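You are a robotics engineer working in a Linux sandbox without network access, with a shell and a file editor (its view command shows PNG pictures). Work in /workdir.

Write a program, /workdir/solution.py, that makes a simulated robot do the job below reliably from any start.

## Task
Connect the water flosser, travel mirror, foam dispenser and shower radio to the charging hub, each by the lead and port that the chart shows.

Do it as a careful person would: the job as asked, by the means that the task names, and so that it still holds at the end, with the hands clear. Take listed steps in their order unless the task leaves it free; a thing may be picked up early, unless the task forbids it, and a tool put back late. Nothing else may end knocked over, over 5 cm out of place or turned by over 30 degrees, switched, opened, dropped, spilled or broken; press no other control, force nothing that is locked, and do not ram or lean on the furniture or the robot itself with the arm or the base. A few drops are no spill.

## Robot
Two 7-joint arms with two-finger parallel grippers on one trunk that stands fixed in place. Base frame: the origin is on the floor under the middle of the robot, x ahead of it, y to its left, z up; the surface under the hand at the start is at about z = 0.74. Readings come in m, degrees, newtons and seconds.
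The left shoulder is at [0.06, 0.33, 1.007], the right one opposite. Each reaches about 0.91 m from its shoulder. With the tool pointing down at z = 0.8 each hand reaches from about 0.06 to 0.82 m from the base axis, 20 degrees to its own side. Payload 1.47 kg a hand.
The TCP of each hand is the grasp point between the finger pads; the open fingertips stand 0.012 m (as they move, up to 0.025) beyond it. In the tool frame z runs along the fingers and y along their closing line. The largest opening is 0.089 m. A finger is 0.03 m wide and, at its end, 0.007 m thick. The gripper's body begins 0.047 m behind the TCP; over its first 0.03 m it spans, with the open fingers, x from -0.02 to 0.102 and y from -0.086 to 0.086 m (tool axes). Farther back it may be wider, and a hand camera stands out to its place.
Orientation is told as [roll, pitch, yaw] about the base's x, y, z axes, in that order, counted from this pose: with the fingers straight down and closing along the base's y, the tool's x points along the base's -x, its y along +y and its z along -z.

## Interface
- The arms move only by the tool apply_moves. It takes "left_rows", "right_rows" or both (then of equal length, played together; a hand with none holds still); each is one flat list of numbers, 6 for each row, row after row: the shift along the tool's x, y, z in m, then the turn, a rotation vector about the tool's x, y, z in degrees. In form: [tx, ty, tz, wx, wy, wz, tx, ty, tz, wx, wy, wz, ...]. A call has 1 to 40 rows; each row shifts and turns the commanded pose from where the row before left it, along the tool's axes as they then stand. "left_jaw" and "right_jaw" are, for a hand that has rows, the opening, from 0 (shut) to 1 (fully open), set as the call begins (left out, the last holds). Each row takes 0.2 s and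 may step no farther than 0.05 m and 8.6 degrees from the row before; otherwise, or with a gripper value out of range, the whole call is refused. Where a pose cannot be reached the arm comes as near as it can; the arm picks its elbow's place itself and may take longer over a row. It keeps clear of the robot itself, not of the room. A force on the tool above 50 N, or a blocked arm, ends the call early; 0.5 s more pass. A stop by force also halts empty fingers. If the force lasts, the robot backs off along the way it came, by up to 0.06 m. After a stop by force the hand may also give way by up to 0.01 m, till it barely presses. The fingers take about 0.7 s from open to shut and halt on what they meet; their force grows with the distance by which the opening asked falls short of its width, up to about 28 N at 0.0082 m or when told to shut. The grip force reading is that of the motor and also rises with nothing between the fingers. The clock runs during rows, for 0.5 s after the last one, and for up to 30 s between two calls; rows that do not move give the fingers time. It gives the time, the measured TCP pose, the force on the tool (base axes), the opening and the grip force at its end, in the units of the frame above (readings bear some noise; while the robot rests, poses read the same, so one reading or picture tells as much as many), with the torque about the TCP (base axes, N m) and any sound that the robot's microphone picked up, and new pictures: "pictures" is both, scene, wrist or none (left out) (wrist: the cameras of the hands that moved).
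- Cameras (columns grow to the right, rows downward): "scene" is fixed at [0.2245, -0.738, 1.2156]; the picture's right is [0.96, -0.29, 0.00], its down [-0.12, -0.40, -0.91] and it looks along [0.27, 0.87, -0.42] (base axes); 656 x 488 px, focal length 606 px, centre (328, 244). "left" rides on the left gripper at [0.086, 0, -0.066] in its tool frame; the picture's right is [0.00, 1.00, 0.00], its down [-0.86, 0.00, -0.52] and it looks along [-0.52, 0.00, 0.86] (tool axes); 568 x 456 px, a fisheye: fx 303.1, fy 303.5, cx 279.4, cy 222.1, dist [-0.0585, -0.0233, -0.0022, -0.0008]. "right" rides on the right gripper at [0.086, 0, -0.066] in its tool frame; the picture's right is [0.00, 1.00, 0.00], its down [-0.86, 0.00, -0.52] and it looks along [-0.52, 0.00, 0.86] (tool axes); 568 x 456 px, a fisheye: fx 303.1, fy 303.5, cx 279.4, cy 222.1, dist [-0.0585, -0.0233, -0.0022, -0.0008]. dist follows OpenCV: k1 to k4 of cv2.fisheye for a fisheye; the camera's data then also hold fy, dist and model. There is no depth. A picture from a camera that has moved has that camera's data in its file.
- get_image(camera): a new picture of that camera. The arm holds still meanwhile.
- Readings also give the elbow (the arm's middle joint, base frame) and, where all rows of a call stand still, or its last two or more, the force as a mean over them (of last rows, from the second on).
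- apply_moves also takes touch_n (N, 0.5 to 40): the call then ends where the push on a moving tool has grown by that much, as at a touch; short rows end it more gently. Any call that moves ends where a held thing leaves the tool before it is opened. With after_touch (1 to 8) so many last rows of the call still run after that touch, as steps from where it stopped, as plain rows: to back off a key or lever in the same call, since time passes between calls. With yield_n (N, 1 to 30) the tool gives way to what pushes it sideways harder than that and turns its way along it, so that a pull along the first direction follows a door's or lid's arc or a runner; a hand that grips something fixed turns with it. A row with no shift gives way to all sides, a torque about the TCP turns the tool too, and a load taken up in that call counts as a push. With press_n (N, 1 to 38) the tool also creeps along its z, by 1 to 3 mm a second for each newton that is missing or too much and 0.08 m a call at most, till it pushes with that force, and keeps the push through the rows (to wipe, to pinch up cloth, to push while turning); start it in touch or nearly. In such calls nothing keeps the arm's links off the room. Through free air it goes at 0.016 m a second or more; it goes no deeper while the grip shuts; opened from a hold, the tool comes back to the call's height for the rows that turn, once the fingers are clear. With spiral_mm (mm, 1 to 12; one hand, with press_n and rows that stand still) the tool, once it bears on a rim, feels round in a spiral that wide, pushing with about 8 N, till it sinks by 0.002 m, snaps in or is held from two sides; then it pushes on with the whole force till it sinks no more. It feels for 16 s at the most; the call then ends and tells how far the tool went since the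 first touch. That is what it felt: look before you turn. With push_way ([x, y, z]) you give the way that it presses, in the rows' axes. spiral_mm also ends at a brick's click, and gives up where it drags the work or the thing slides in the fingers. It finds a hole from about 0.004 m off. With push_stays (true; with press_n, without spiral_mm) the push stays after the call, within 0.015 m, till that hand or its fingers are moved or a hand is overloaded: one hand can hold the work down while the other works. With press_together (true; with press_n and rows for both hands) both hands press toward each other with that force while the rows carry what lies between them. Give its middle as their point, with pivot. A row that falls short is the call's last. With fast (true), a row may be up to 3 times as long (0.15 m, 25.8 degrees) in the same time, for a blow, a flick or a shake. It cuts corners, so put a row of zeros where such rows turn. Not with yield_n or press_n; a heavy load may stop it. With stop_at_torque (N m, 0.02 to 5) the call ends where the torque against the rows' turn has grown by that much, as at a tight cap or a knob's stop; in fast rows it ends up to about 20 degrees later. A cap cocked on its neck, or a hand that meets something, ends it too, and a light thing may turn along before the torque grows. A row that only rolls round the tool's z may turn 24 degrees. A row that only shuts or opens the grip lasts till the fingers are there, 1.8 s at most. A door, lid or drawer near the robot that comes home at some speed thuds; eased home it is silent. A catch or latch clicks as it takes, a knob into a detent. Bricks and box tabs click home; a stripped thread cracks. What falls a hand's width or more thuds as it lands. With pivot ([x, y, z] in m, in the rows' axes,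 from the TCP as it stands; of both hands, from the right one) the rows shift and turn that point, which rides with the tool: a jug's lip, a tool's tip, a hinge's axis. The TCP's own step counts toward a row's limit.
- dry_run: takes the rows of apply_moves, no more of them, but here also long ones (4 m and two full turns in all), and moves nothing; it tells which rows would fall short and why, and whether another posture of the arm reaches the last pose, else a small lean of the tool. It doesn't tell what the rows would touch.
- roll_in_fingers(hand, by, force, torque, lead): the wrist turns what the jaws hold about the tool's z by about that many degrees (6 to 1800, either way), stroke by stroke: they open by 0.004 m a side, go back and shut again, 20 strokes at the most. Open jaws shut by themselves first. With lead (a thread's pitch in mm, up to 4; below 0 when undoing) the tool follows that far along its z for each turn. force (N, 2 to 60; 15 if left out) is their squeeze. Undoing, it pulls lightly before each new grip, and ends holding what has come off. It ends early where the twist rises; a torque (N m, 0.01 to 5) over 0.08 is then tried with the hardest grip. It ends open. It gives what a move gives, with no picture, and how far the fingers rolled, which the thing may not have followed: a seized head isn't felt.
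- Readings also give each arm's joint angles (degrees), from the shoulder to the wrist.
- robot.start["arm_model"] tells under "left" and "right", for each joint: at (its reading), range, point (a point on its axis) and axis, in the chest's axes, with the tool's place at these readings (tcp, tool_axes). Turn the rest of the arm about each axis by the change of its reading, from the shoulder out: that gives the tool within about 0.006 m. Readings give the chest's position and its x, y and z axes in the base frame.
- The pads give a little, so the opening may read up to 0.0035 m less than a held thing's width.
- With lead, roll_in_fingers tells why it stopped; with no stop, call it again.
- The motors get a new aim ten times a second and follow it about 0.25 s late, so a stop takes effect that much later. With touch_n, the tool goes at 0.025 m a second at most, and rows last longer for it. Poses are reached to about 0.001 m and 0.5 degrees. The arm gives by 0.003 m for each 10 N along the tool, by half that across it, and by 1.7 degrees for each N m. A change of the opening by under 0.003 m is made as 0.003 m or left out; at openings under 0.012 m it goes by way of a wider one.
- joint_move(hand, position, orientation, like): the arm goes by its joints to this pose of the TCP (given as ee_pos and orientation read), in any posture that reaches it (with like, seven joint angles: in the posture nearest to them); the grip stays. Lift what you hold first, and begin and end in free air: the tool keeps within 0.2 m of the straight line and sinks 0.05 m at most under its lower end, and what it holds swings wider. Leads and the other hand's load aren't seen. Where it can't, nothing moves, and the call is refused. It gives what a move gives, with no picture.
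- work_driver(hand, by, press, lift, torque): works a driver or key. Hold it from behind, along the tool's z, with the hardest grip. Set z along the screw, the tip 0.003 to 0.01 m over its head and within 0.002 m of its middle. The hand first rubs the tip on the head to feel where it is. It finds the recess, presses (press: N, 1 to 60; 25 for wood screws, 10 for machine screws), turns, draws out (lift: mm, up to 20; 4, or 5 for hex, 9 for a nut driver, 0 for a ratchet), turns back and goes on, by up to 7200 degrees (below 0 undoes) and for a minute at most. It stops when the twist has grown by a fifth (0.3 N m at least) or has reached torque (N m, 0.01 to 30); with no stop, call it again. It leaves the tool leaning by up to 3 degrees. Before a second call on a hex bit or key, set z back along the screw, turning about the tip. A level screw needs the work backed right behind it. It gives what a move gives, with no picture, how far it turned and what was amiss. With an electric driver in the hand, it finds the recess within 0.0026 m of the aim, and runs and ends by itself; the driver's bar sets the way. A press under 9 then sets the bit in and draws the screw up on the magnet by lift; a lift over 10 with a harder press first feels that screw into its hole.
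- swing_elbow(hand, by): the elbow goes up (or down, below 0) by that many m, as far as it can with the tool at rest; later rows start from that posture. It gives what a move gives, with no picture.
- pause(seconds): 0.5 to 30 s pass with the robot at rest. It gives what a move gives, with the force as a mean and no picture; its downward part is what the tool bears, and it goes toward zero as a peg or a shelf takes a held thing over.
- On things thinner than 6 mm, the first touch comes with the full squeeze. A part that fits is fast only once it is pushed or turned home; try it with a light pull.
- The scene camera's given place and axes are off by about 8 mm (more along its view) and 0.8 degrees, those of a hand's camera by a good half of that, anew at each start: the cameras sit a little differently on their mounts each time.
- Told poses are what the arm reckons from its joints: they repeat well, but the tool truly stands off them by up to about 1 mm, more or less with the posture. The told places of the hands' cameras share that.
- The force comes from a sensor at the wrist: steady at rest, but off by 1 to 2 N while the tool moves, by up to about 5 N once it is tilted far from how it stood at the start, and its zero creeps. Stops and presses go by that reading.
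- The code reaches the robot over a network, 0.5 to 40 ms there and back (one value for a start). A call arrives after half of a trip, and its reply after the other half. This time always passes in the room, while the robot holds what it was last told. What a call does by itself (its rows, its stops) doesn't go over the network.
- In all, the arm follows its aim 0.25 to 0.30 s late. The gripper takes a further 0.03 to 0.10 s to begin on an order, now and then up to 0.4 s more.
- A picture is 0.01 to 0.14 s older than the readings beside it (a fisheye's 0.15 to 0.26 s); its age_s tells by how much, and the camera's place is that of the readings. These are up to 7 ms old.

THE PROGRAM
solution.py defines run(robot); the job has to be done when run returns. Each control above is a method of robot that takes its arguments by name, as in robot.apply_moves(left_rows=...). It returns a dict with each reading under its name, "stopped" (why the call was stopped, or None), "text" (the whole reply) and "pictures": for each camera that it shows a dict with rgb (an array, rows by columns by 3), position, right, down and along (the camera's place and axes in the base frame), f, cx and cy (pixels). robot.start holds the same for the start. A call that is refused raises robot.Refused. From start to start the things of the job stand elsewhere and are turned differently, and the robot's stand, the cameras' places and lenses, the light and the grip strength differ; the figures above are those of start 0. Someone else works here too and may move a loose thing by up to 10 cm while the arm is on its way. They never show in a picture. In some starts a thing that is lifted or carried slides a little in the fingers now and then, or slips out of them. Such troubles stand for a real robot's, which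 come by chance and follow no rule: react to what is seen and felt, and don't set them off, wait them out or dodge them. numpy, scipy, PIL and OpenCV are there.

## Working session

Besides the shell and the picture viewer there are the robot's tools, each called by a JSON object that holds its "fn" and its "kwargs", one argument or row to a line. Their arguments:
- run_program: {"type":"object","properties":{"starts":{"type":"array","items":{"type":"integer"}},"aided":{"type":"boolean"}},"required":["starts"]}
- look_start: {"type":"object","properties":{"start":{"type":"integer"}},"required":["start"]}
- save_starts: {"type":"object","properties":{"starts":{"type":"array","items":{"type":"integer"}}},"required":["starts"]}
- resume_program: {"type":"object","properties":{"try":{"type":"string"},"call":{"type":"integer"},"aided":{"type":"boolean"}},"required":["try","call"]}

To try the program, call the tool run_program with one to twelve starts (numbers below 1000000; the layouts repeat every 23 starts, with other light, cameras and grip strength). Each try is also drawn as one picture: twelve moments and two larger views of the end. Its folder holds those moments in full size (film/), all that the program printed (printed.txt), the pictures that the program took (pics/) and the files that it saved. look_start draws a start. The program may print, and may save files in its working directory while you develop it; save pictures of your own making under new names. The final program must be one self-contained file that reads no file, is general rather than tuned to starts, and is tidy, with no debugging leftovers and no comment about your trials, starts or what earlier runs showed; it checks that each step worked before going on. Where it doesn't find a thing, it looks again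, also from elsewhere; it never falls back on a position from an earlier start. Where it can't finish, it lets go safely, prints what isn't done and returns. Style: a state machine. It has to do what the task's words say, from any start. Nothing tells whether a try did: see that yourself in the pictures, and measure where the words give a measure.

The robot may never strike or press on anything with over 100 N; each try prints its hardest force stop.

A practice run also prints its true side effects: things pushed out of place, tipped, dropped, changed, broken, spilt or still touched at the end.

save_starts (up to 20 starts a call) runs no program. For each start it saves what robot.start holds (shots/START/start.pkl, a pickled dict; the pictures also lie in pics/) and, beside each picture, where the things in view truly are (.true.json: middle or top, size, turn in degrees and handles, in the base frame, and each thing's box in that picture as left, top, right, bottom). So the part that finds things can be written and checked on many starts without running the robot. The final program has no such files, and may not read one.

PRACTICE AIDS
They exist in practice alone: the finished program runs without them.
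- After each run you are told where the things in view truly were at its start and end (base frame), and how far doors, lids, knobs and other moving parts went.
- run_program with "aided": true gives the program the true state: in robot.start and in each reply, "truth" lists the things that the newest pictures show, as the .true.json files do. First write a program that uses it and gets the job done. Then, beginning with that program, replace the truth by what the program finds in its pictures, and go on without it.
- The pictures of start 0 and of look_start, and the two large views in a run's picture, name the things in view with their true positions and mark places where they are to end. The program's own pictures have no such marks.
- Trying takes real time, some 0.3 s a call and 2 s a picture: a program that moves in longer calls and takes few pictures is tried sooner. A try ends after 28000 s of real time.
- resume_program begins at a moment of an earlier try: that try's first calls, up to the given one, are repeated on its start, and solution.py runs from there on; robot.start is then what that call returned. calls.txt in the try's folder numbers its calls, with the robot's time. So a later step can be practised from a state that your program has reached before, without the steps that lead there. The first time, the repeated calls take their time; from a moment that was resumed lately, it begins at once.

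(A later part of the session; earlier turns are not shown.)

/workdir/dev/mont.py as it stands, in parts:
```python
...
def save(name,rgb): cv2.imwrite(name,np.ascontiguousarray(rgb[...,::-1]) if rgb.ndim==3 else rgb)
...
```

{"fn": "run_program", "kwargs": {
  "starts": [116,117,118,120,121,122,123,125,126,127,134]
}}

```text
start 116: the program ran to its end; ended at 720 s after 500 calls; force stops 0; side effects: none; picture: runs/023_start116/film.png
truly, at the start (base frame, m): blue lead middle [0.537, 0.079, 0.743]; blue flat plug middle [0.661, 0.066, 0.745], turned -71.0 degrees; blue round plug middle [0.627, 0.165, 0.746], turned -71.0 degrees; red lead middle [0.523, 0.258, 0.743]; red flat plug middle [0.646, 0.282, 0.745], turned -54.0 degrees; red round plug middle [0.585, 0.367, 0.746], turned -54.0 degrees; green lead middle [0.517, -0.08, 0.743]; green flat plug middle [0.614, -0.003, 0.745], turned -80.0 degrees; green round plug middle [0.64, -0.104, 0.746], turned -76.0 degrees; orange lead middle [0.446, -0.087, 0.742]; orange flat plug middle [0.565, -0.051, 0.745], turned -99.0 degrees; orange round plug middle [0.551, -0.154, 0.746], turned -98.0 degrees; foam dispenser middle [0.765, -0.127, 0.815], turned -94.0 degrees; shower radio middle [0.749, -0.265, 0.798], turned -96.0 degrees
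truly, at the end (base frame, m): blue lead middle [0.614, 0.208, 0.757]; blue flat plug middle [0.705, 0.072, 0.768], turned -91.0 degrees; blue round plug middle [0.705, 0.346, 0.768], turned -90.0 degrees; red lead middle [0.594, 0.162, 0.753]; red flat plug middle [0.705, 0.108, 0.768], turned -90.0 degrees; red round plug middle [0.706, 0.211, 0.768], turned -90.0 degrees; green lead middle [0.594, -0.064, 0.752]; green flat plug middle [0.705, 0.0, 0.768], turned -89.0 degrees; green round plug middle [0.706, -0.126, 0.768], turned -90.0 degrees; orange lead middle [0.623, -0.114, 0.759]; orange flat plug middle [0.705, 0.036, 0.768], turned -89.0 degrees; orange round plug middle [0.706, -0.264, 0.768], turned -89.0 degrees; water flosser middle [0.77, 0.346, 0.835], turned -90.0 degrees; shower radio middle [0.77, -0.264, 0.798], turned -90.0 degrees; travel mirror middle [0.77, 0.211, 0.835], turned -90.0 degrees
Chart: port 1, red lead, travel mirror
Chart: port 2, blue lead, water flosser
Chart: port 3, orange lead, shower radio
Chart: port 4, green lead, foam dispenser
Done: all four leads are plugged in at both ends.

start 117: the program ran to its end; ended at 730 s after 542 calls; force stops 0; side effects: none; picture: runs/023_start117/film.png
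truly, at the start (base frame, m): blue lead middle [0.483, -0.11, 0.744]; blue flat plug middle [0.603, -0.077, 0.745], turned -51.0 degrees; blue round plug middle [0.535, 0.003, 0.746], turned -50.0 degrees; red lead middle [0.436, 0.148, 0.743]; red flat plug middle [0.559, 0.128, 0.745], turned -74.0 degrees; red round plug middle [0.532, 0.229, 0.746], turned -74.0 degrees; green lead middle [0.451, -0.151, 0.743]; green flat plug middle [0.575, -0.137, 0.745], turned -107.0 degrees; green round plug middle [0.542, -0.235, 0.746], turned -108.0 degrees; orange lead middle [0.477, -0.389, 0.743]; orange flat plug middle [0.563, -0.3, 0.745], turned -69.0 degrees; orange round plug middle [0.601, -0.397, 0.746], turned -69.0 degrees; foam dispenser middle [0.71, -0.266, 0.815], turned -97.0 degrees
truly, at the end (base frame, m): blue lead middle [0.582, 0.044, 0.76]; blue flat plug middle [0.655, -0.082, 0.768], turned -90.0 degrees; blue round plug middle [0.656, 0.208, 0.768], turned -89.0 degrees; red lead middle [0.543, 0.014, 0.754]; red flat plug middle [0.655, -0.046, 0.768], turned -90.0 degrees; red round plug middle [0.655, 0.068, 0.768], turned -90.0 degrees; green lead middle [0.568, -0.16, 0.754]; green flat plug middle [0.655, -0.154, 0.768], turned -91.0 degrees; green round plug middle [0.655, -0.265, 0.768], turned -91.0 degrees; orange lead middle [0.575, -0.269, 0.757]; orange flat plug middle [0.655, -0.118, 0.768], turned -89.0 degrees; orange round plug middle [0.656, -0.421, 0.768], turned -90.0 degrees; shower radio middle [0.72, -0.422, 0.798], turned -90.0 degrees; foam dispenser middle [0.72, -0.265, 0.815], turned -90.0 degrees; water flosser middle [0.72, 0.208, 0.835], turned -90.0 degrees
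Chart: port 1, red lead, travel mirror
Chart: port 2, blue lead, water flosser
Chart: port 3, orange lead, shower radio
Chart: port 4, green lead, foam dispenser
Done: all four leads are plugged in at both ends.

start 118: the program ran to its end; ended at 745 s after 532 calls; force stops 0; side effects: none; picture: runs/023_start118/film.png
truly, at the start (base frame, m): blue lead middle [0.382, 0.149, 0.743]; blue flat plug middle [0.452, 0.046, 0.745], turned -121.0 degrees; blue round plug middle [0.506, 0.134, 0.746], turned -121.0 degrees; red lead middle [0.431, 0.412, 0.743]; red flat plug middle [0.51, 0.316, 0.745], turned -116.0 degrees; red round plug middle [0.555, 0.409, 0.746], turned -116.0 degrees; green lead middle [0.425, -0.075, 0.743]; green flat plug middle [0.538, -0.022, 0.745], turned -90.0 degrees; green round plug middle [0.539, -0.127, 0.746], turned -90.0 degrees; orange lead middle [0.346, -0.128, 0.743]; orange flat plug middle [0.456, -0.07, 0.745], turned -87.0 degrees; orange round plug middle [0.462, -0.174, 0.746], turned -87.0 degrees; foam dispenser middle [0.667, -0.093, 0.815], turned -92.0 degrees; shower radio middle [0.655, -0.251, 0.798], turned -94.0 degrees; travel mirror middle [0.65, 0.216, 0.835], turned -92.0 degrees; charging hub middle [0.669, 0.05, 0.763], turned -90.0 degrees
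truly, at the end (base frame, m): blue lead middle [0.517, 0.209, 0.757]; blue flat plug middle [0.605, 0.067, 0.768], turned -91.0 degrees; blue round plug middle [0.605, 0.351, 0.768], turned -90.0 degrees; red lead middle [0.494, 0.163, 0.753]; red flat plug middle [0.605, 0.103, 0.768], turned -90.0 degrees; red round plug middle [0.606, 0.217, 0.768], turned -90.0 degrees; green lead middle [0.493, -0.052, 0.752]; green flat plug middle [0.605, -0.005, 0.768], turned -90.0 degrees; green round plug middle [0.605, -0.092, 0.768], turned -90.0 degrees; orange lead middle [0.516, -0.109, 0.758]; orange flat plug middle [0.605, 0.031, 0.768], turned -88.0 degrees; orange round plug middle [0.606, -0.25, 0.768], turned -90.0 degrees; water flosser middle [0.67, 0.351, 0.835], turned -90.0 degrees; shower radio middle [0.67, -0.25, 0.798], turned -90.0 degrees; travel mirror middle [0.67, 0.217, 0.835], turned -90.0 degrees; foam dispenser middle [0.67, -0.092, 0.815], turned -90.0 degrees
Chart: port 1, red lead, travel mirror
Chart: port 2, blue lead, water flosser
Chart: port 3, orange lead, shower radio
Chart: port 4, green lead, foam dispenser
Done: all four leads are plugged in at both ends.

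start 120: the program ran to its end; ended at 694 s after 495 calls; force stops 0; side effects: none; picture: runs/023_start120/film.png
truly, at the start (base frame, m): blue lead middle [0.489, 0.022, 0.743]; blue flat plug middle [0.597, -0.04, 0.745], turned -95.0 degrees; blue round plug middle [0.607, 0.064, 0.746], turned -95.0 degrees; red lead middle [0.412, 0.22, 0.742]; red flat plug middle [0.528, 0.175, 0.745], turned -86.0 degrees; red round plug middle [0.522, 0.279, 0.746], turned -86.0 degrees; green lead middle [0.469, -0.102, 0.743]; green flat plug middle [0.593, -0.091, 0.745], turned -110.0 degrees; green round plug middle [0.558, -0.189, 0.746], turned -110.0 degrees; orange lead middle [0.479, -0.361, 0.743]; orange flat plug middle [0.59, -0.305, 0.745], turned -88.0 degrees; orange round plug middle [0.594, -0.409, 0.746], turned -88.0 degrees; travel mirror middle [0.712, 0.112, 0.835], turned -88.0 degrees; water flosser middle [0.708, 0.262, 0.835], turned -89.0 degrees; foam dispenser middle [0.697, -0.227, 0.815], turned -80.0 degrees; charging hub middle [0.705, -0.054, 0.763], turned -87.0 degrees
truly, at the end (base frame, m): blue lead middle [0.571, 0.112, 0.759]; blue flat plug middle [0.655, -0.035, 0.768], turned -90.0 degrees; blue round plug middle [0.654, 0.261, 0.769], turned -90.0 degrees; red lead middle [0.544, 0.058, 0.753]; red flat plug middle [0.655, 0.001, 0.768], turned -89.0 degrees; red round plug middle [0.656, 0.112, 0.768], turned -90.0 degrees; green lead middle [0.544, -0.165, 0.751]; green flat plug middle [0.655, -0.107, 0.768], turned -90.0 degrees; green round plug middle [0.655, -0.227, 0.767], turned -90.0 degrees; orange lead middle [0.567, -0.215, 0.756]; orange flat plug middle [0.655, -0.072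, 0.768], turned -87.0 degrees; orange round plug middle [0.655, -0.357, 0.767], turned -90.0 degrees; shower radio middle [0.72, -0.357, 0.798], turned -90.0 degrees; water flosser middle [0.72, 0.261, 0.835], turned -90.0 degrees; foam dispenser middle [0.72, -0.227, 0.815], turned -90.0 degrees
Chart: port 1, red lead, travel mirror
Chart: port 2, blue lead, water flosser
Chart: port 3, orange lead, shower radio
Chart: port 4, green lead, foam dispenser
Done: all four leads are plugged in at both ends.

start 121: the program ran to its end; ended at 890 s after 645 calls; force stops 0; side effects: none; picture: runs/023_start121/film.png
truly, at the start (base frame, m): blue lead middle [0.452, 0.131, 0.743]; blue flat plug middle [0.525, 0.031, 0.745], turned -119.0 degrees; blue round plug middle [0.576, 0.122, 0.746], turned -119.0 degrees; red lead middle [0.442, 0.411, 0.743]; red flat plug middle [0.545, 0.342, 0.745], turned -99.0 degrees; red round plug middle [0.562, 0.444, 0.746], turned -99.0 degrees; green lead middle [0.485, -0.008, 0.744]; green flat plug middle [0.6, 0.034, 0.745], turned -95.0 degrees; green round plug middle [0.592, -0.07, 0.746], turned -94.0 degrees; orange lead middle [0.463, -0.166, 0.743]; orange flat plug middle [0.571, -0.105, 0.745], turned -85.0 degrees; orange round plug middle [0.58, -0.209, 0.746], turned -85.0 degrees; travel mirror middle [0.717, 0.261, 0.835], turned -87.0 degrees; charging hub middle [0.696, 0.095, 0.763], turned -88.0 degrees; water flosser middle [0.716, 0.392, 0.835], turned -93.0 degrees; foam dispenser middle [0.694, -0.05, 0.815], turned -87.0 degrees
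truly, at the end (base frame, m): blue lead middle [0.576, 0.234, 0.755]; blue flat plug middle [0.655, 0.112, 0.768], turned -89.0 degrees; blue round plug middle [0.655, 0.391, 0.768], turned -89.0 degrees; red lead middle [0.544, 0.206, 0.751]; red flat plug middle [0.655, 0.148, 0.768], turned -90.0 degrees; red round plug middle [0.655, 0.261, 0.768], turned -90.0 degrees; green lead middle [0.564, 0.041, 0.753]; green flat plug middle [0.655, 0.041, 0.768], turned -93.0 degrees; green round plug middle [0.655, -0.05, 0.768], turned -91.0 degrees; orange lead middle [0.562, -0.057, 0.754]; orange flat plug middle [0.655, 0.076, 0.768], turned -89.0 degrees; orange round plug middle [0.655, -0.191, 0.768], turned -91.0 degrees; water flosser middle [0.72, 0.392, 0.835], turned -90.0 degrees; travel mirror middle [0.72, 0.261, 0.835], turned -90.0 degrees; shower radio middle [0.72, -0.191, 0.798], turned -90.0 degrees
Chart: port 1, red lead, travel mirror
Chart: port 2, blue lead, water flosser
Chart: port 3, orange lead, shower radio
Chart: port 4, green lead, foam dispenser
Setback: the left arm was held up on its way
Setback: the left arm was held up on its way
Setback: the left arm was held up on its way
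Done: all four leads are plugged in at both ends.

start 122: the program ran to its end; ended at 658 s after 469 calls; force stops 0; side effects: none; picture: runs/023_start122/film.png
truly, at the start (base frame, m): blue lead middle [0.408, 0.043, 0.743]; blue flat plug middle [0.527, 0.007, 0.745], turned -82.0 degrees; blue round plug middle [0.513, 0.11, 0.746], turned -82.0 degrees; red lead middle [0.422, 0.318, 0.743]; red flat plug middle [0.515, 0.236, 0.745], turned -107.0 degrees; red round plug middle [0.546, 0.336, 0.746], turned -107.0 degrees; green lead middle [0.436, -0.093, 0.743]; green flat plug middle [0.556, -0.063, 0.745], turned -95.0 degrees; green round plug middle [0.538, -0.161, 0.746], turned -100.0 degrees; orange lead middle [0.392, -0.224, 0.743]; orange flat plug middle [0.512, -0.212, 0.745], turned -108.0 degrees; orange round plug middle [0.488, -0.308, 0.746], turned -111.0 degrees; foam dispenser middle [0.658, -0.164, 0.815], turned -85.0 degrees; travel mirror middle [0.651, 0.178, 0.835], turned -94.0 degrees; shower radio middle [0.658, -0.296, 0.798], turned -84.0 degrees; water flosser middle [0.663, 0.303, 0.835], turned -88.0 degrees
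truly, at the end (base frame, m): blue lead middle [0.519, 0.157, 0.757]; blue flat plug middle [0.605, 0.013, 0.768], turned -90.0 degrees; blue round plug middle [0.605, 0.303, 0.768], turned -90.0 degrees; red lead middle [0.494, 0.116, 0.753]; red flat plug middle [0.605, 0.049, 0.768], turned -91.0 degrees; red round plug middle [0.605, 0.178, 0.768], turned -90.0 degrees; green lead middle [0.492, -0.11, 0.752]; green flat plug middle [0.604, -0.059, 0.767], turned -90.0 degrees; green round plug middle [0.604, -0.164, 0.768], turned -90.0 degrees; orange lead middle [0.514, -0.159, 0.758]; orange flat plug middle [0.605, -0.023, 0.768], turned -89.0 degrees; orange round plug middle [0.605, -0.296, 0.768], turned -90.0 degrees; water flosser middle [0.67, 0.303, 0.835], turned -90.0 degrees; shower radio middle [0.67, -0.296, 0.798], turned -90.0 degrees; travel mirror middle [0.67, 0.178, 0.835], turned -90.0 degrees; foam dispenser middle [0.67, -0.164, 0.815], turned -90.0 degrees
Chart: port 1, red lead, travel mirror
Chart: port 2, blue lead, water flosser
Chart: port 3, orange lead, shower radio
Chart: port 4, green lead, foam dispenser
Done: all four leads are plugged in at both ends.

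start 123: the program ran to its end; ended at 763 s after 554 calls; force stops 0; side effects: none; picture: runs/023_start123/film.png
truly, at the start (base frame, m): blue lead middle [0.469, 0.015, 0.743]; blue flat plug middle [0.586, -0.027, 0.745], turned -85.0 degrees; blue round plug middle [0.577, 0.077, 0.746], turned -85.0 degrees; red lead middle [0.471, 0.216, 0.743]; red flat plug middle [0.549, 0.119, 0.745], turned -117.0 degrees; red round plug middle [0.596, 0.212, 0.746], turned -117.0 degrees; green lead middle [0.451, -0.194, 0.743]; green flat plug middle [0.573, -0.169, 0.745], turned -103.0 degrees; green round plug middle [0.549, -0.271, 0.746], turned -103.0 degrees; orange lead middle [0.402, -0.416, 0.742]; orange flat plug middle [0.479, -0.318, 0.745], turned -63.0 degrees; orange round plug middle [0.527, -0.41, 0.746], turned -63.0 degrees; foam dispenser middle [0.705, -0.246, 0.815], turned -95.0 degrees; travel mirror middle [0.703, 0.076, 0.835], turned -88.0 degrees
truly, at the end (base frame, m): blue lead middle [0.569, 0.062, 0.754]; blue flat plug middle [0.655, -0.079, 0.768], turned -90.0 degrees; blue round plug middle [0.656, 0.205, 0.768], turned -90.0 degrees; red lead middle [0.544, 0.016, 0.752]; red flat plug middle [0.655, -0.044, 0.768], turned -90.0 degrees; red round plug middle [0.656, 0.075, 0.768], turned -90.0 degrees; green lead middle [0.543, -0.195, 0.752]; green flat plug middle [0.655, -0.152, 0.768], turned -90.0 degrees; green round plug middle [0.655, -0.244, 0.768], turned -90.0 degrees; orange lead middle [0.567, -0.258, 0.757]; orange flat plug middle [0.655, -0.116, 0.768], turned -89.0 degrees; orange round plug middle [0.655, -0.401, 0.767], turned -90.0 degrees; shower radio middle [0.72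, -0.401, 0.798], turned -90.0 degrees; foam dispenser middle [0.72, -0.245, 0.815], turned -90.0 degrees; water flosser middle [0.72, 0.204, 0.835], turned -90.0 degrees
Chart: port 1, red lead, travel mirror
Chart: port 2, blue lead, water flosser
Chart: port 3, orange lead, shower radio
Chart: port 4, green lead, foam dispenser
Done: all four leads are plugged in at both ends.

start 125: the program ran to its end; ended at 717 s after 491 calls; force stops 0; side effects: none; picture: runs/023_start125/film.png
truly, at the start (base frame, m): blue lead middle [0.509, 0.131, 0.743]; blue flat plug middle [0.619, 0.073, 0.745], turned -93.0 degrees; blue round plug middle [0.624, 0.177, 0.746], turned -93.0 degrees; red lead middle [0.489, 0.315, 0.743]; red flat plug middle [0.596, 0.253, 0.745], turned -95.0 degrees; red round plug middle [0.606, 0.357, 0.746], turned -95.0 degrees; green lead middle [0.523, -0.028, 0.743]; green flat plug middle [0.646, -0.008, 0.745], turned -105.0 degrees; green round plug middle [0.618, -0.108, 0.746], turned -105.0 degrees; orange lead middle [0.533, -0.279, 0.743]; orange flat plug middle [0.633, -0.205, 0.745], turned -79.0 degrees; orange round plug middle [0.654, -0.307, 0.746], turned -79.0 degrees; foam dispenser middle [0.751, -0.138, 0.815], turned -92.0 degrees; shower radio middle [0.755, -0.263, 0.798], turned -87.0 degrees; charging hub middle [0.746, 0.043, 0.763], turned -90.0 degrees
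truly, at the end (base frame, m): blue lead middle [0.617, 0.202, 0.757]; blue flat plug middle [0.705, 0.061, 0.768], turned -91.0 degrees; blue round plug middle [0.705, 0.344, 0.768], turned -89.0 degrees; red lead middle [0.593, 0.162, 0.753]; red flat plug middle [0.704, 0.097, 0.768], turned -92.0 degrees; red round plug middle [0.704, 0.222, 0.768], turned -90.0 degrees; green lead middle [0.594, -0.073, 0.752]; green flat plug middle [0.705, -0.011, 0.768], turned -90.0 degrees; green round plug middle [0.706, -0.137, 0.768], turned -90.0 degrees; orange lead middle [0.618, -0.119, 0.759]; orange flat plug middle [0.705, 0.025, 0.768], turned -89.0 degrees; orange round plug middle [0.706, -0.263, 0.768], turned -90.0 degrees; water flosser middle [0.77, 0.344, 0.835], turned -90.0 degrees; shower radio middle [0.77, -0.263, 0.798], turned -90.0 degrees; travel mirror middle [0.77, 0.222, 0.835], turned -90.0 degrees
Chart: port 1, red lead, travel mirror
Chart: port 2, blue lead, water flosser
Chart: port 3, orange lead, shower radio
Chart: port 4, green lead, foam dispenser
Done: all four leads are plugged in at both ends.

start 126: the program ran to its end; ended at 836 s after 596 calls; force stops 0; side effects: none; picture: runs/023_start126/film.png
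truly, at the start (base frame, m): blue lead middle [0.518, 0.155, 0.743]; blue flat plug middle [0.643, 0.135, 0.745], turned -74.0 degrees; blue round plug middle [0.611, 0.235, 0.746], turned -78.0 degrees; red lead middle [0.501, 0.428, 0.743]; red flat plug middle [0.561, 0.319, 0.745], turned -126.0 degrees; red round plug middle [0.623, 0.402, 0.746], turned -126.0 degrees; green lead middle [0.468, 0.136, 0.744]; green flat plug middle [0.587, 0.174, 0.745], turned -99.0 degrees; green round plug middle [0.572, 0.07, 0.746], turned -94.0 degrees; orange lead middle [0.531, -0.123, 0.743]; orange flat plug middle [0.654, -0.143, 0.745], turned -124.0 degrees; orange round plug middle [0.596, -0.229, 0.746], turned -124.0 degrees
truly, at the end (base frame, m): blue lead middle [0.619, 0.268, 0.757]; blue flat plug middle [0.705, 0.125, 0.768], turned -91.0 degrees; blue round plug middle [0.705, 0.414, 0.768], turned -90.0 degrees; red lead middle [0.594, 0.213, 0.753]; red flat plug middle [0.705, 0.16, 0.768], turned -90.0 degrees; red round plug middle [0.706, 0.259, 0.768], turned -90.0 degrees; green lead middle [0.594, -0.009, 0.754]; green flat plug middle [0.705, 0.052, 0.768], turned -90.0 degrees; green round plug middle [0.705, -0.075, 0.768], turned -90.0 degrees; orange lead middle [0.623, -0.061, 0.753]; orange flat plug middle [0.705, 0.088, 0.768], turned -89.0 degrees; orange round plug middle [0.705, -0.211, 0.768], turned -91.0 degrees; water flosser middle [0.77, 0.413, 0.835], turned -90.0 degrees; travel mirror middle [0.77, 0.259, 0.835], turned -90.0 degrees; shower radio middle [0.77, -0.212, 0.798], turned -90.0 degrees
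Chart: port 1, red lead, travel mirror
Chart: port 2, blue lead, water flosser
Chart: port 3, orange lead, shower radio
Chart: port 4, green lead, foam dispenser
Done: all four leads are plugged in at both ends.

start 127: the program ran to its end; ended at 669 s after 474 calls; force stops 0; side effects: none; picture: runs/023_start127/film.png
truly, at the start (base frame, m): blue lead middle [0.502, -0.038, 0.743]; blue flat plug middle [0.626, -0.044, 0.745], turned -68.0 degrees; blue round plug middle [0.587, 0.053, 0.746], turned -68.0 degrees; red lead middle [0.5, 0.218, 0.743]; red flat plug middle [0.624, 0.205, 0.745], turned -72.0 degrees; red round plug middle [0.591, 0.303, 0.746], turned -72.0 degrees; green lead middle [0.538, -0.225, 0.743]; green flat plug middle [0.616, -0.129, 0.745], turned -64.0 degrees; green round plug middle [0.663, -0.222, 0.746], turned -64.0 degrees; orange lead middle [0.535, -0.381, 0.743]; orange flat plug middle [0.613, -0.284, 0.745], turned -63.0 degrees; orange round plug middle [0.66, -0.377, 0.746], turned -63.0 degrees; travel mirror middle [0.749, 0.124, 0.835], turned -96.0 degrees; water flosser middle [0.762, 0.249, 0.835], turned -88.0 degrees; charging hub middle [0.765, -0.048, 0.763], turned -87.0 degrees
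truly, at the end (base frame, m): blue lead middle [0.615, 0.11, 0.756]; blue flat plug middle [0.705, -0.029, 0.768], turned -92.0 degrees; blue round plug middle [0.706, 0.249, 0.768], turned -90.0 degrees; red lead middle [0.593, 0.068, 0.752]; red flat plug middle [0.705, 0.007, 0.768], turned -90.0 degrees; red round plug middle [0.704, 0.124, 0.767], turned -90.0 degrees; green lead middle [0.593, -0.145, 0.752]; green flat plug middle [0.705, -0.101, 0.768], turned -90.0 degrees; green round plug middle [0.704, -0.195, 0.768], turned -90.0 degrees; orange lead middle [0.616, -0.208, 0.758]; orange flat plug middle [0.704, -0.066, 0.768], turned -87.0 degrees; orange round plug middle [0.706, -0.35, 0.768], turned -90.0 degrees; shower radio middle [0.77, -0.35, 0.798], turned -90.0 degrees; water flosser middle [0.77, 0.249, 0.835], turned -90.0 degrees; foam dispenser middle [0.77, -0.195, 0.815], turned -90.0 degrees
Chart: port 1, red lead, travel mirror
Chart: port 2, blue lead, water flosser
Chart: port 3, orange lead, shower radio
Chart: port 4, green lead, foam dispenser
Done: all four leads are plugged in at both ends.

start 134: the program ran to its end; ended at 843 s after 584 calls; force stops 0; side effects: none; picture: runs/023_start134/film.png
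truly, at the start (base frame, m): blue lead middle [0.454, 0.101, 0.744]; blue flat plug middle [0.537, 0.004, 0.745], turned -113.0 degrees; blue round plug middle [0.58, 0.11, 0.746], turned -112.0 degrees; red lead middle [0.493, 0.441, 0.743]; red flat plug middle [0.593, 0.367, 0.745], turned -101.0 degrees; red round plug middle [0.614, 0.469, 0.746], turned -101.0 degrees; green lead middle [0.449, -0.012, 0.743]; green flat plug middle [0.535, 0.094, 0.745], turned -61.0 degrees; green round plug middle [0.574, -0.042, 0.746], turned -75.0 degrees; orange lead middle [0.45, -0.219, 0.743]; orange flat plug middle [0.555, -0.153, 0.745], turned -83.0 degrees; orange round plug middle [0.569, -0.256, 0.746], turned -83.0 degrees; water flosser middle [0.699, 0.394, 0.835], turned -87.0 degrees; travel mirror middle [0.719, 0.275, 0.835], turned -90.0 degrees; foam dispenser middle [0.693, -0.053, 0.815], turned -88.0 degrees; charging hub middle [0.713, 0.106, 0.763], turned -89.0 degrees
truly, at the end (base frame, m): blue lead middle [0.561, 0.26, 0.758]; blue flat plug middle [0.654, 0.125, 0.768], turned -95.0 degrees; blue round plug middle [0.654, 0.393, 0.768], turned -90.0 degrees; red lead middle [0.544, 0.222, 0.752]; red flat plug middle [0.655, 0.16, 0.768], turned -90.0 degrees; red round plug middle [0.656, 0.275, 0.768], turned -90.0 degrees; green lead middle [0.544, 0.001, 0.752]; green flat plug middle [0.655, 0.052, 0.768], turned -90.0 degrees; green round plug middle [0.655, -0.053, 0.768], turned -90.0 degrees; orange lead middle [0.565, -0.051, 0.758]; orange flat plug middle [0.655, 0.088, 0.768], turned -90.0 degrees; orange round plug middle [0.656, -0.19, 0.768], turned -90.0 degrees; water flosser middle [0.72, 0.393, 0.835], turned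 -90.0 degrees; travel mirror middle [0.72, 0.275, 0.835], turned -90.0 degrees; shower radio middle [0.72, -0.19, 0.798], turned -90.0 degrees
Chart: port 1, red lead, travel mirror
Chart: port 2, blue lead, water flosser
Chart: port 3, orange lead, shower radio
Chart: port 4, green lead, foam dispenser
Done: all four leads are plugged in at both ends.
```

View /workdir/runs/023_start121/film.png

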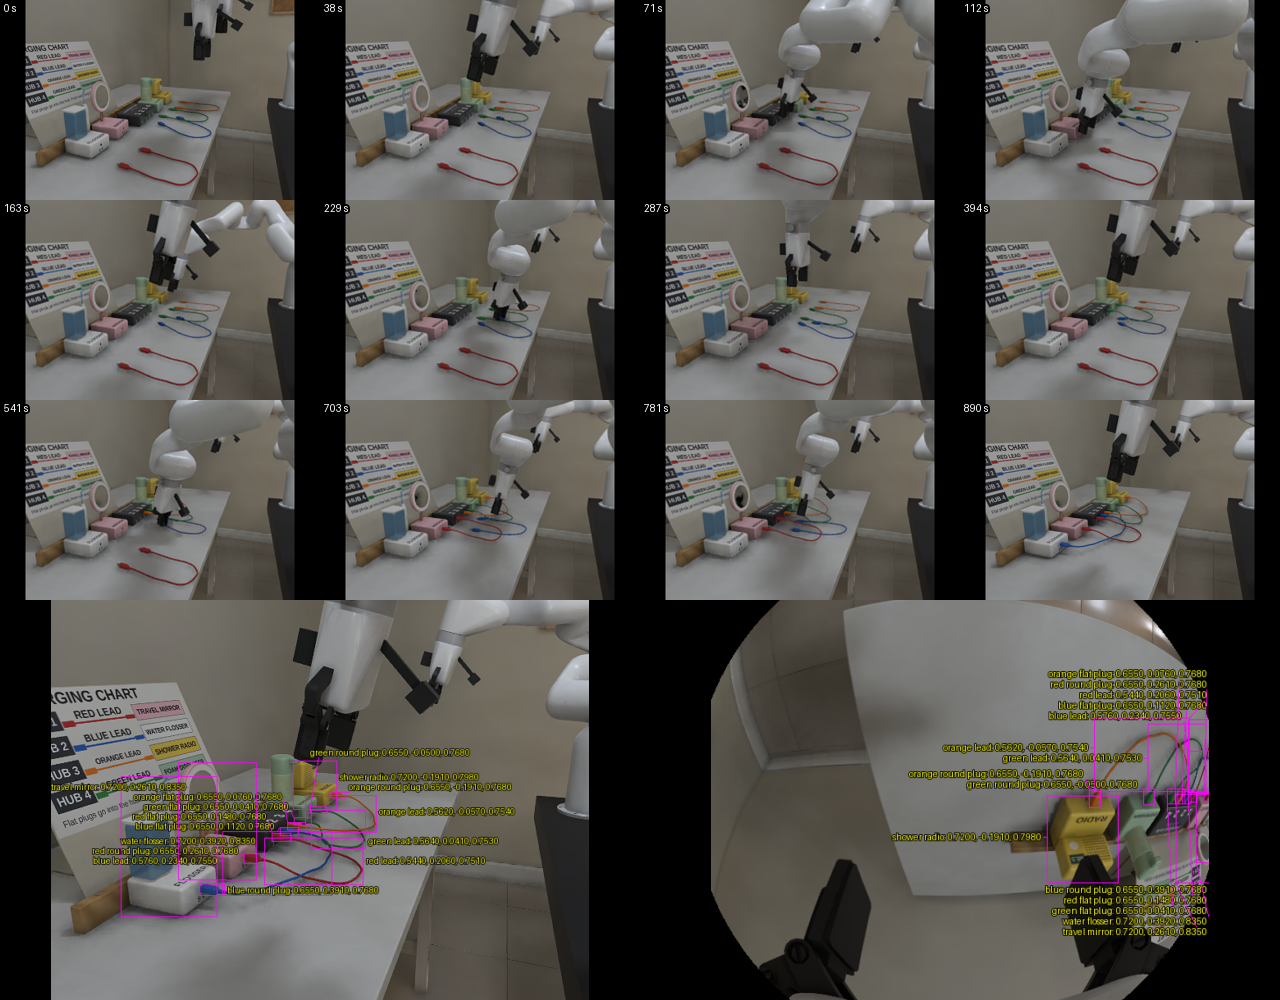

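View /workdir/runs/023_start134/film.png

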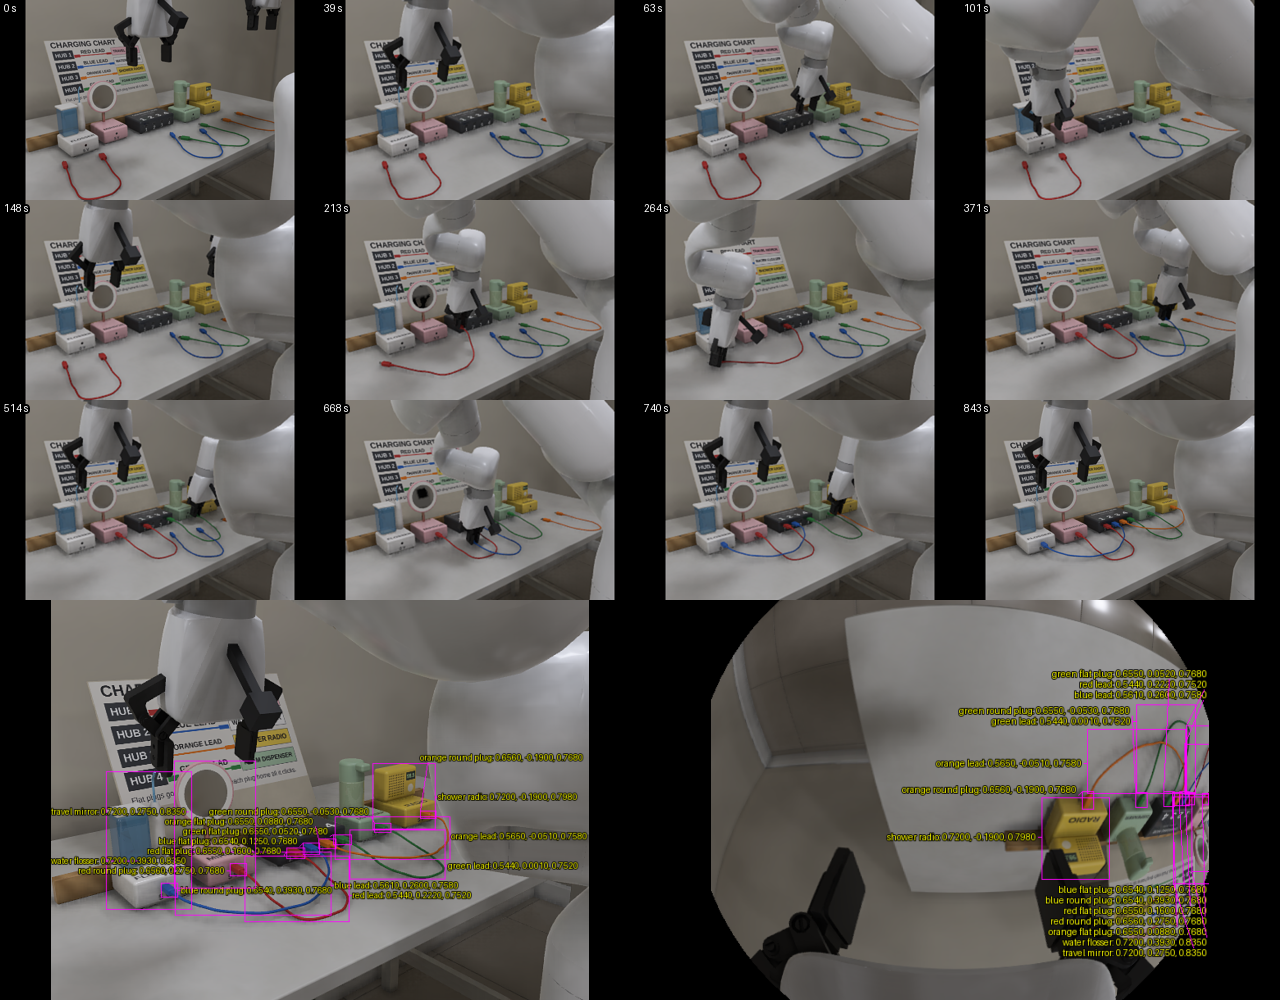

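```bash
cd /workdir; cat dev/build.sh; ls dev; ls runs/023_start121/film runs/023_start121/pics | head -60
```

```text
#!/bin/bash
# build.sh [dev]
cd /workdir/dev
if [ "$1" = dev ]; then cat p1_base.py p2_see.py p3_job.py harness.py > ../solution.py; else cat p1_base.py p2_see.py p3_job.py > ../solution.py; fi
python -m py_compile ../solution.py && wc -l ../solution.py
a.png
aided008.py
avg.py
avg_dev.npy
avg_hub.npy
b.png
build.sh
cal2.py
cal3.py
cam0.py
collect1.py
ends.py
exp1.py
f1.py
f2.py
f3.py
fcal.py
fingerP.pkl
harness.py
ik.py
inject.py
kin.py
lib0.py
logs.py
m2.py
mont.py
mounts.pkl
out.png
p1_base.py
p2_see.py
p2_v1.py
p3_015.py
p3_016.py
p3_021.py
p3_job.py
p3_v1.py
scene0.png
scene1.png
scene2.png
scene3.png
seq.py
sol_015_dev.py
sol_022_clean.py
st.sh
st2.sh
t1.py
t2.py
t3.py
t4.py
tb.py
tdet.py
tface.py
tgrasp.py
thold.py
tins.py
tloop.py
tmap.py
tplug.py
truth.py
ttruth.py
view.py
vl.py
vp.py
w0.png
z.png
runs/023_start121/film:
00_0s.png
01_38s.png
02_71s.png
03_112s.png
04_163s.png
05_229s.png
06_287s.png
07_394s.png
08_541s.png
09_703s.png
10_781s.png
11_890s.png

runs/023_start121/pics:
000_left.json
000_left.png
000_right.json
000_right.png
000_scene.json
000_scene.png
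009_left.json
009_left.png
012_left.json
012_left.png
016_right.json
016_right.png
019_right.json
019_right.png
025_left.json
025_left.png
029_left.json
029_left.png
034_right.json
034_right.png
038_right.json
038_right.png
043_left.json
043_left.png
048_left.json
048_left.png
059_left.json
059_left.png
065_left.json
065_left.png
076_left.json
076_left.png
082_left.json
082_left.png
093_left.json
093_left.png
099_right.json
099_right.png
109_right.json
109_right.png
115_right.json
115_right.png
126_right.json
126_right.png
132_left.json
```

```bash
cd /workdir && ls runs/023_start121/pics/*.png | xargs -n1 basename | tr '\n' ' ' ; echo; ls runs/023_start134/pics/*.png | xargs -n1 basename | tr '\n' ' '; echo; grep -n get_image runs/023_start121/calls.txt | tail -40 | awk '{printf "%s@%s ", $1,$2}'; cat > dev/m3.py <<'EOF'
import sys
from PIL import Image, ImageDraw
cols=int(sys.argv[1]); fs=sys.argv[2:]
ims=[Image.open(f).convert('RGB') for f in fs]
w,h=ims[0].size
out=Image.new('RGB',(w*cols,h*((len(ims)+cols-1)//cols)))
for i,(f,im) in enumerate(zip(fs,ims)):
    im=im.resize((w,h)); ImageDraw.Draw(im).text((4,4),f.split('/')[-3]+' '+f.split('/')[-1],fill=(255,255,0))
    out.paste(im,(w*(i%cols),h*(i//cols)))
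out.save('/workdir/dev/out.png')
EOF
python dev/m3.py 2 $(ls runs/023_start121/pics/*.png | tail -2) $(ls runs/023_start134/pics/*.png | tail -2)
```

```text
000_left.png 000_right.png 000_scene.png 009_left.png 012_left.png 016_right.png 019_right.png 025_left.png 029_left.png 034_right.png 038_right.png 043_left.png 048_left.png 059_left.png 065_left.png 076_left.png 082_left.png 093_left.png 099_right.png 109_right.png 115_right.png 126_right.png 132_left.png 135_right.png 142_left.png 152_left.png 163_left.png 166_right.png 173_left.png 192_left.png 195_right.png 201_left.png 211_left.png 225_left.png 228_right.png 234_left.png 237_left.png 247_left.png 252_left.png 268_left.png 271_right.png 277_right.png 281_right.png 290_right.png 295_right.png 312_left.png 315_right.png 321_right.png 324_right.png 334_right.png 339_right.png 359_left.png 362_right.png 375_right.png 378_right.png 388_right.png 392_right.png 409_left.png 412_right.png 422_left.png 432_left.png 442_left.png 445_right.png 454_left.png 457_left.png 466_left.png 472_left.png 487_left.png 490_right.png 505_left.png 508_left.png 517_left.png 522_left.png 539_left.png 542_right.png 550_left.png 553_left.png 571_left.png 574_right.png 583_left.png 587_left.png 604_left.png 607_right.png 616_left.png 619_left.png 629_left.png 633_left.png 649_left.png 653_right.png 660_left.png 663_left.png 672_left.png 677_left.png 693_left.png 696_right.png 
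000_left.png 000_right.png 000_scene.png 009_left.png 012_left.png 016_right.png 019_right.png 026_left.png 029_left.png 034_right.png 038_right.png 044_left.png 049_left.png 060_left.png 067_left.png 078_left.png 084_left.png 094_left.png 101_right.png 111_right.png 117_right.png 128_right.png 134_left.png 137_right.png 146_left.png 149_left.png 159_left.png 165_left.png 182_left.png 185_right.png 198_left.png 201_left.png 211_left.png 217_left.png 234_left.png 237_right.png 244_left.png 253_left.png 264_left.png 267_right.png 274_left.png 283_left.png 294_left.png 297_right.png 304_left.png 313_left.png 324_left.png 327_right.png 333_left.png 337_left.png 346_left.png 351_left.png 367_left.png 371_right.png 377_right.png 380_right.png 389_right.png 394_right.png 410_left.png 414_right.png 423_left.png 432_left.png 443_left.png 446_right.png 456_left.png 459_left.png 469_left.png 474_left.png 490_left.png 493_right.png 500_left.png 503_left.png 513_left.png 518_left.png 534_left.png 537_right.png 544_right.png 547_right.png 556_right.png 562_right.png 579_left.png 583_right.png 598_right.png 601_right.png 610_right.png 614_right.png 632_left.png 635_right.png 
346:346@489.4 350:350@498.0 366:366@520.5 369:369@524.5 379:379@531.2 388:388@542.8 398:398@562.2 401:401@565.5 409:409@571.9 412:412@575.8 421:421@587.2 426:426@603.1 441:441@624.6 444:444@627.8 458:458@635.6 461:461@640.0 470:470@651.0 475:475@665.2 491:491@686.8 494:494@691.6 502:502@697.8 505:505@700.8 522:522@727.7 525:525@730.9 534:534@737.2 537:537@740.6 554:554@765.2 557:557@770.0 566:566@776.2 569:569@779.4 578:578@791.0 582:582@799.3 598:598@821.4 601:601@824.7 608:608@831.2 611:611@835.2 620:620@846.6 625:625@862.5 640:640@882.8 643:643@885.9 
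```

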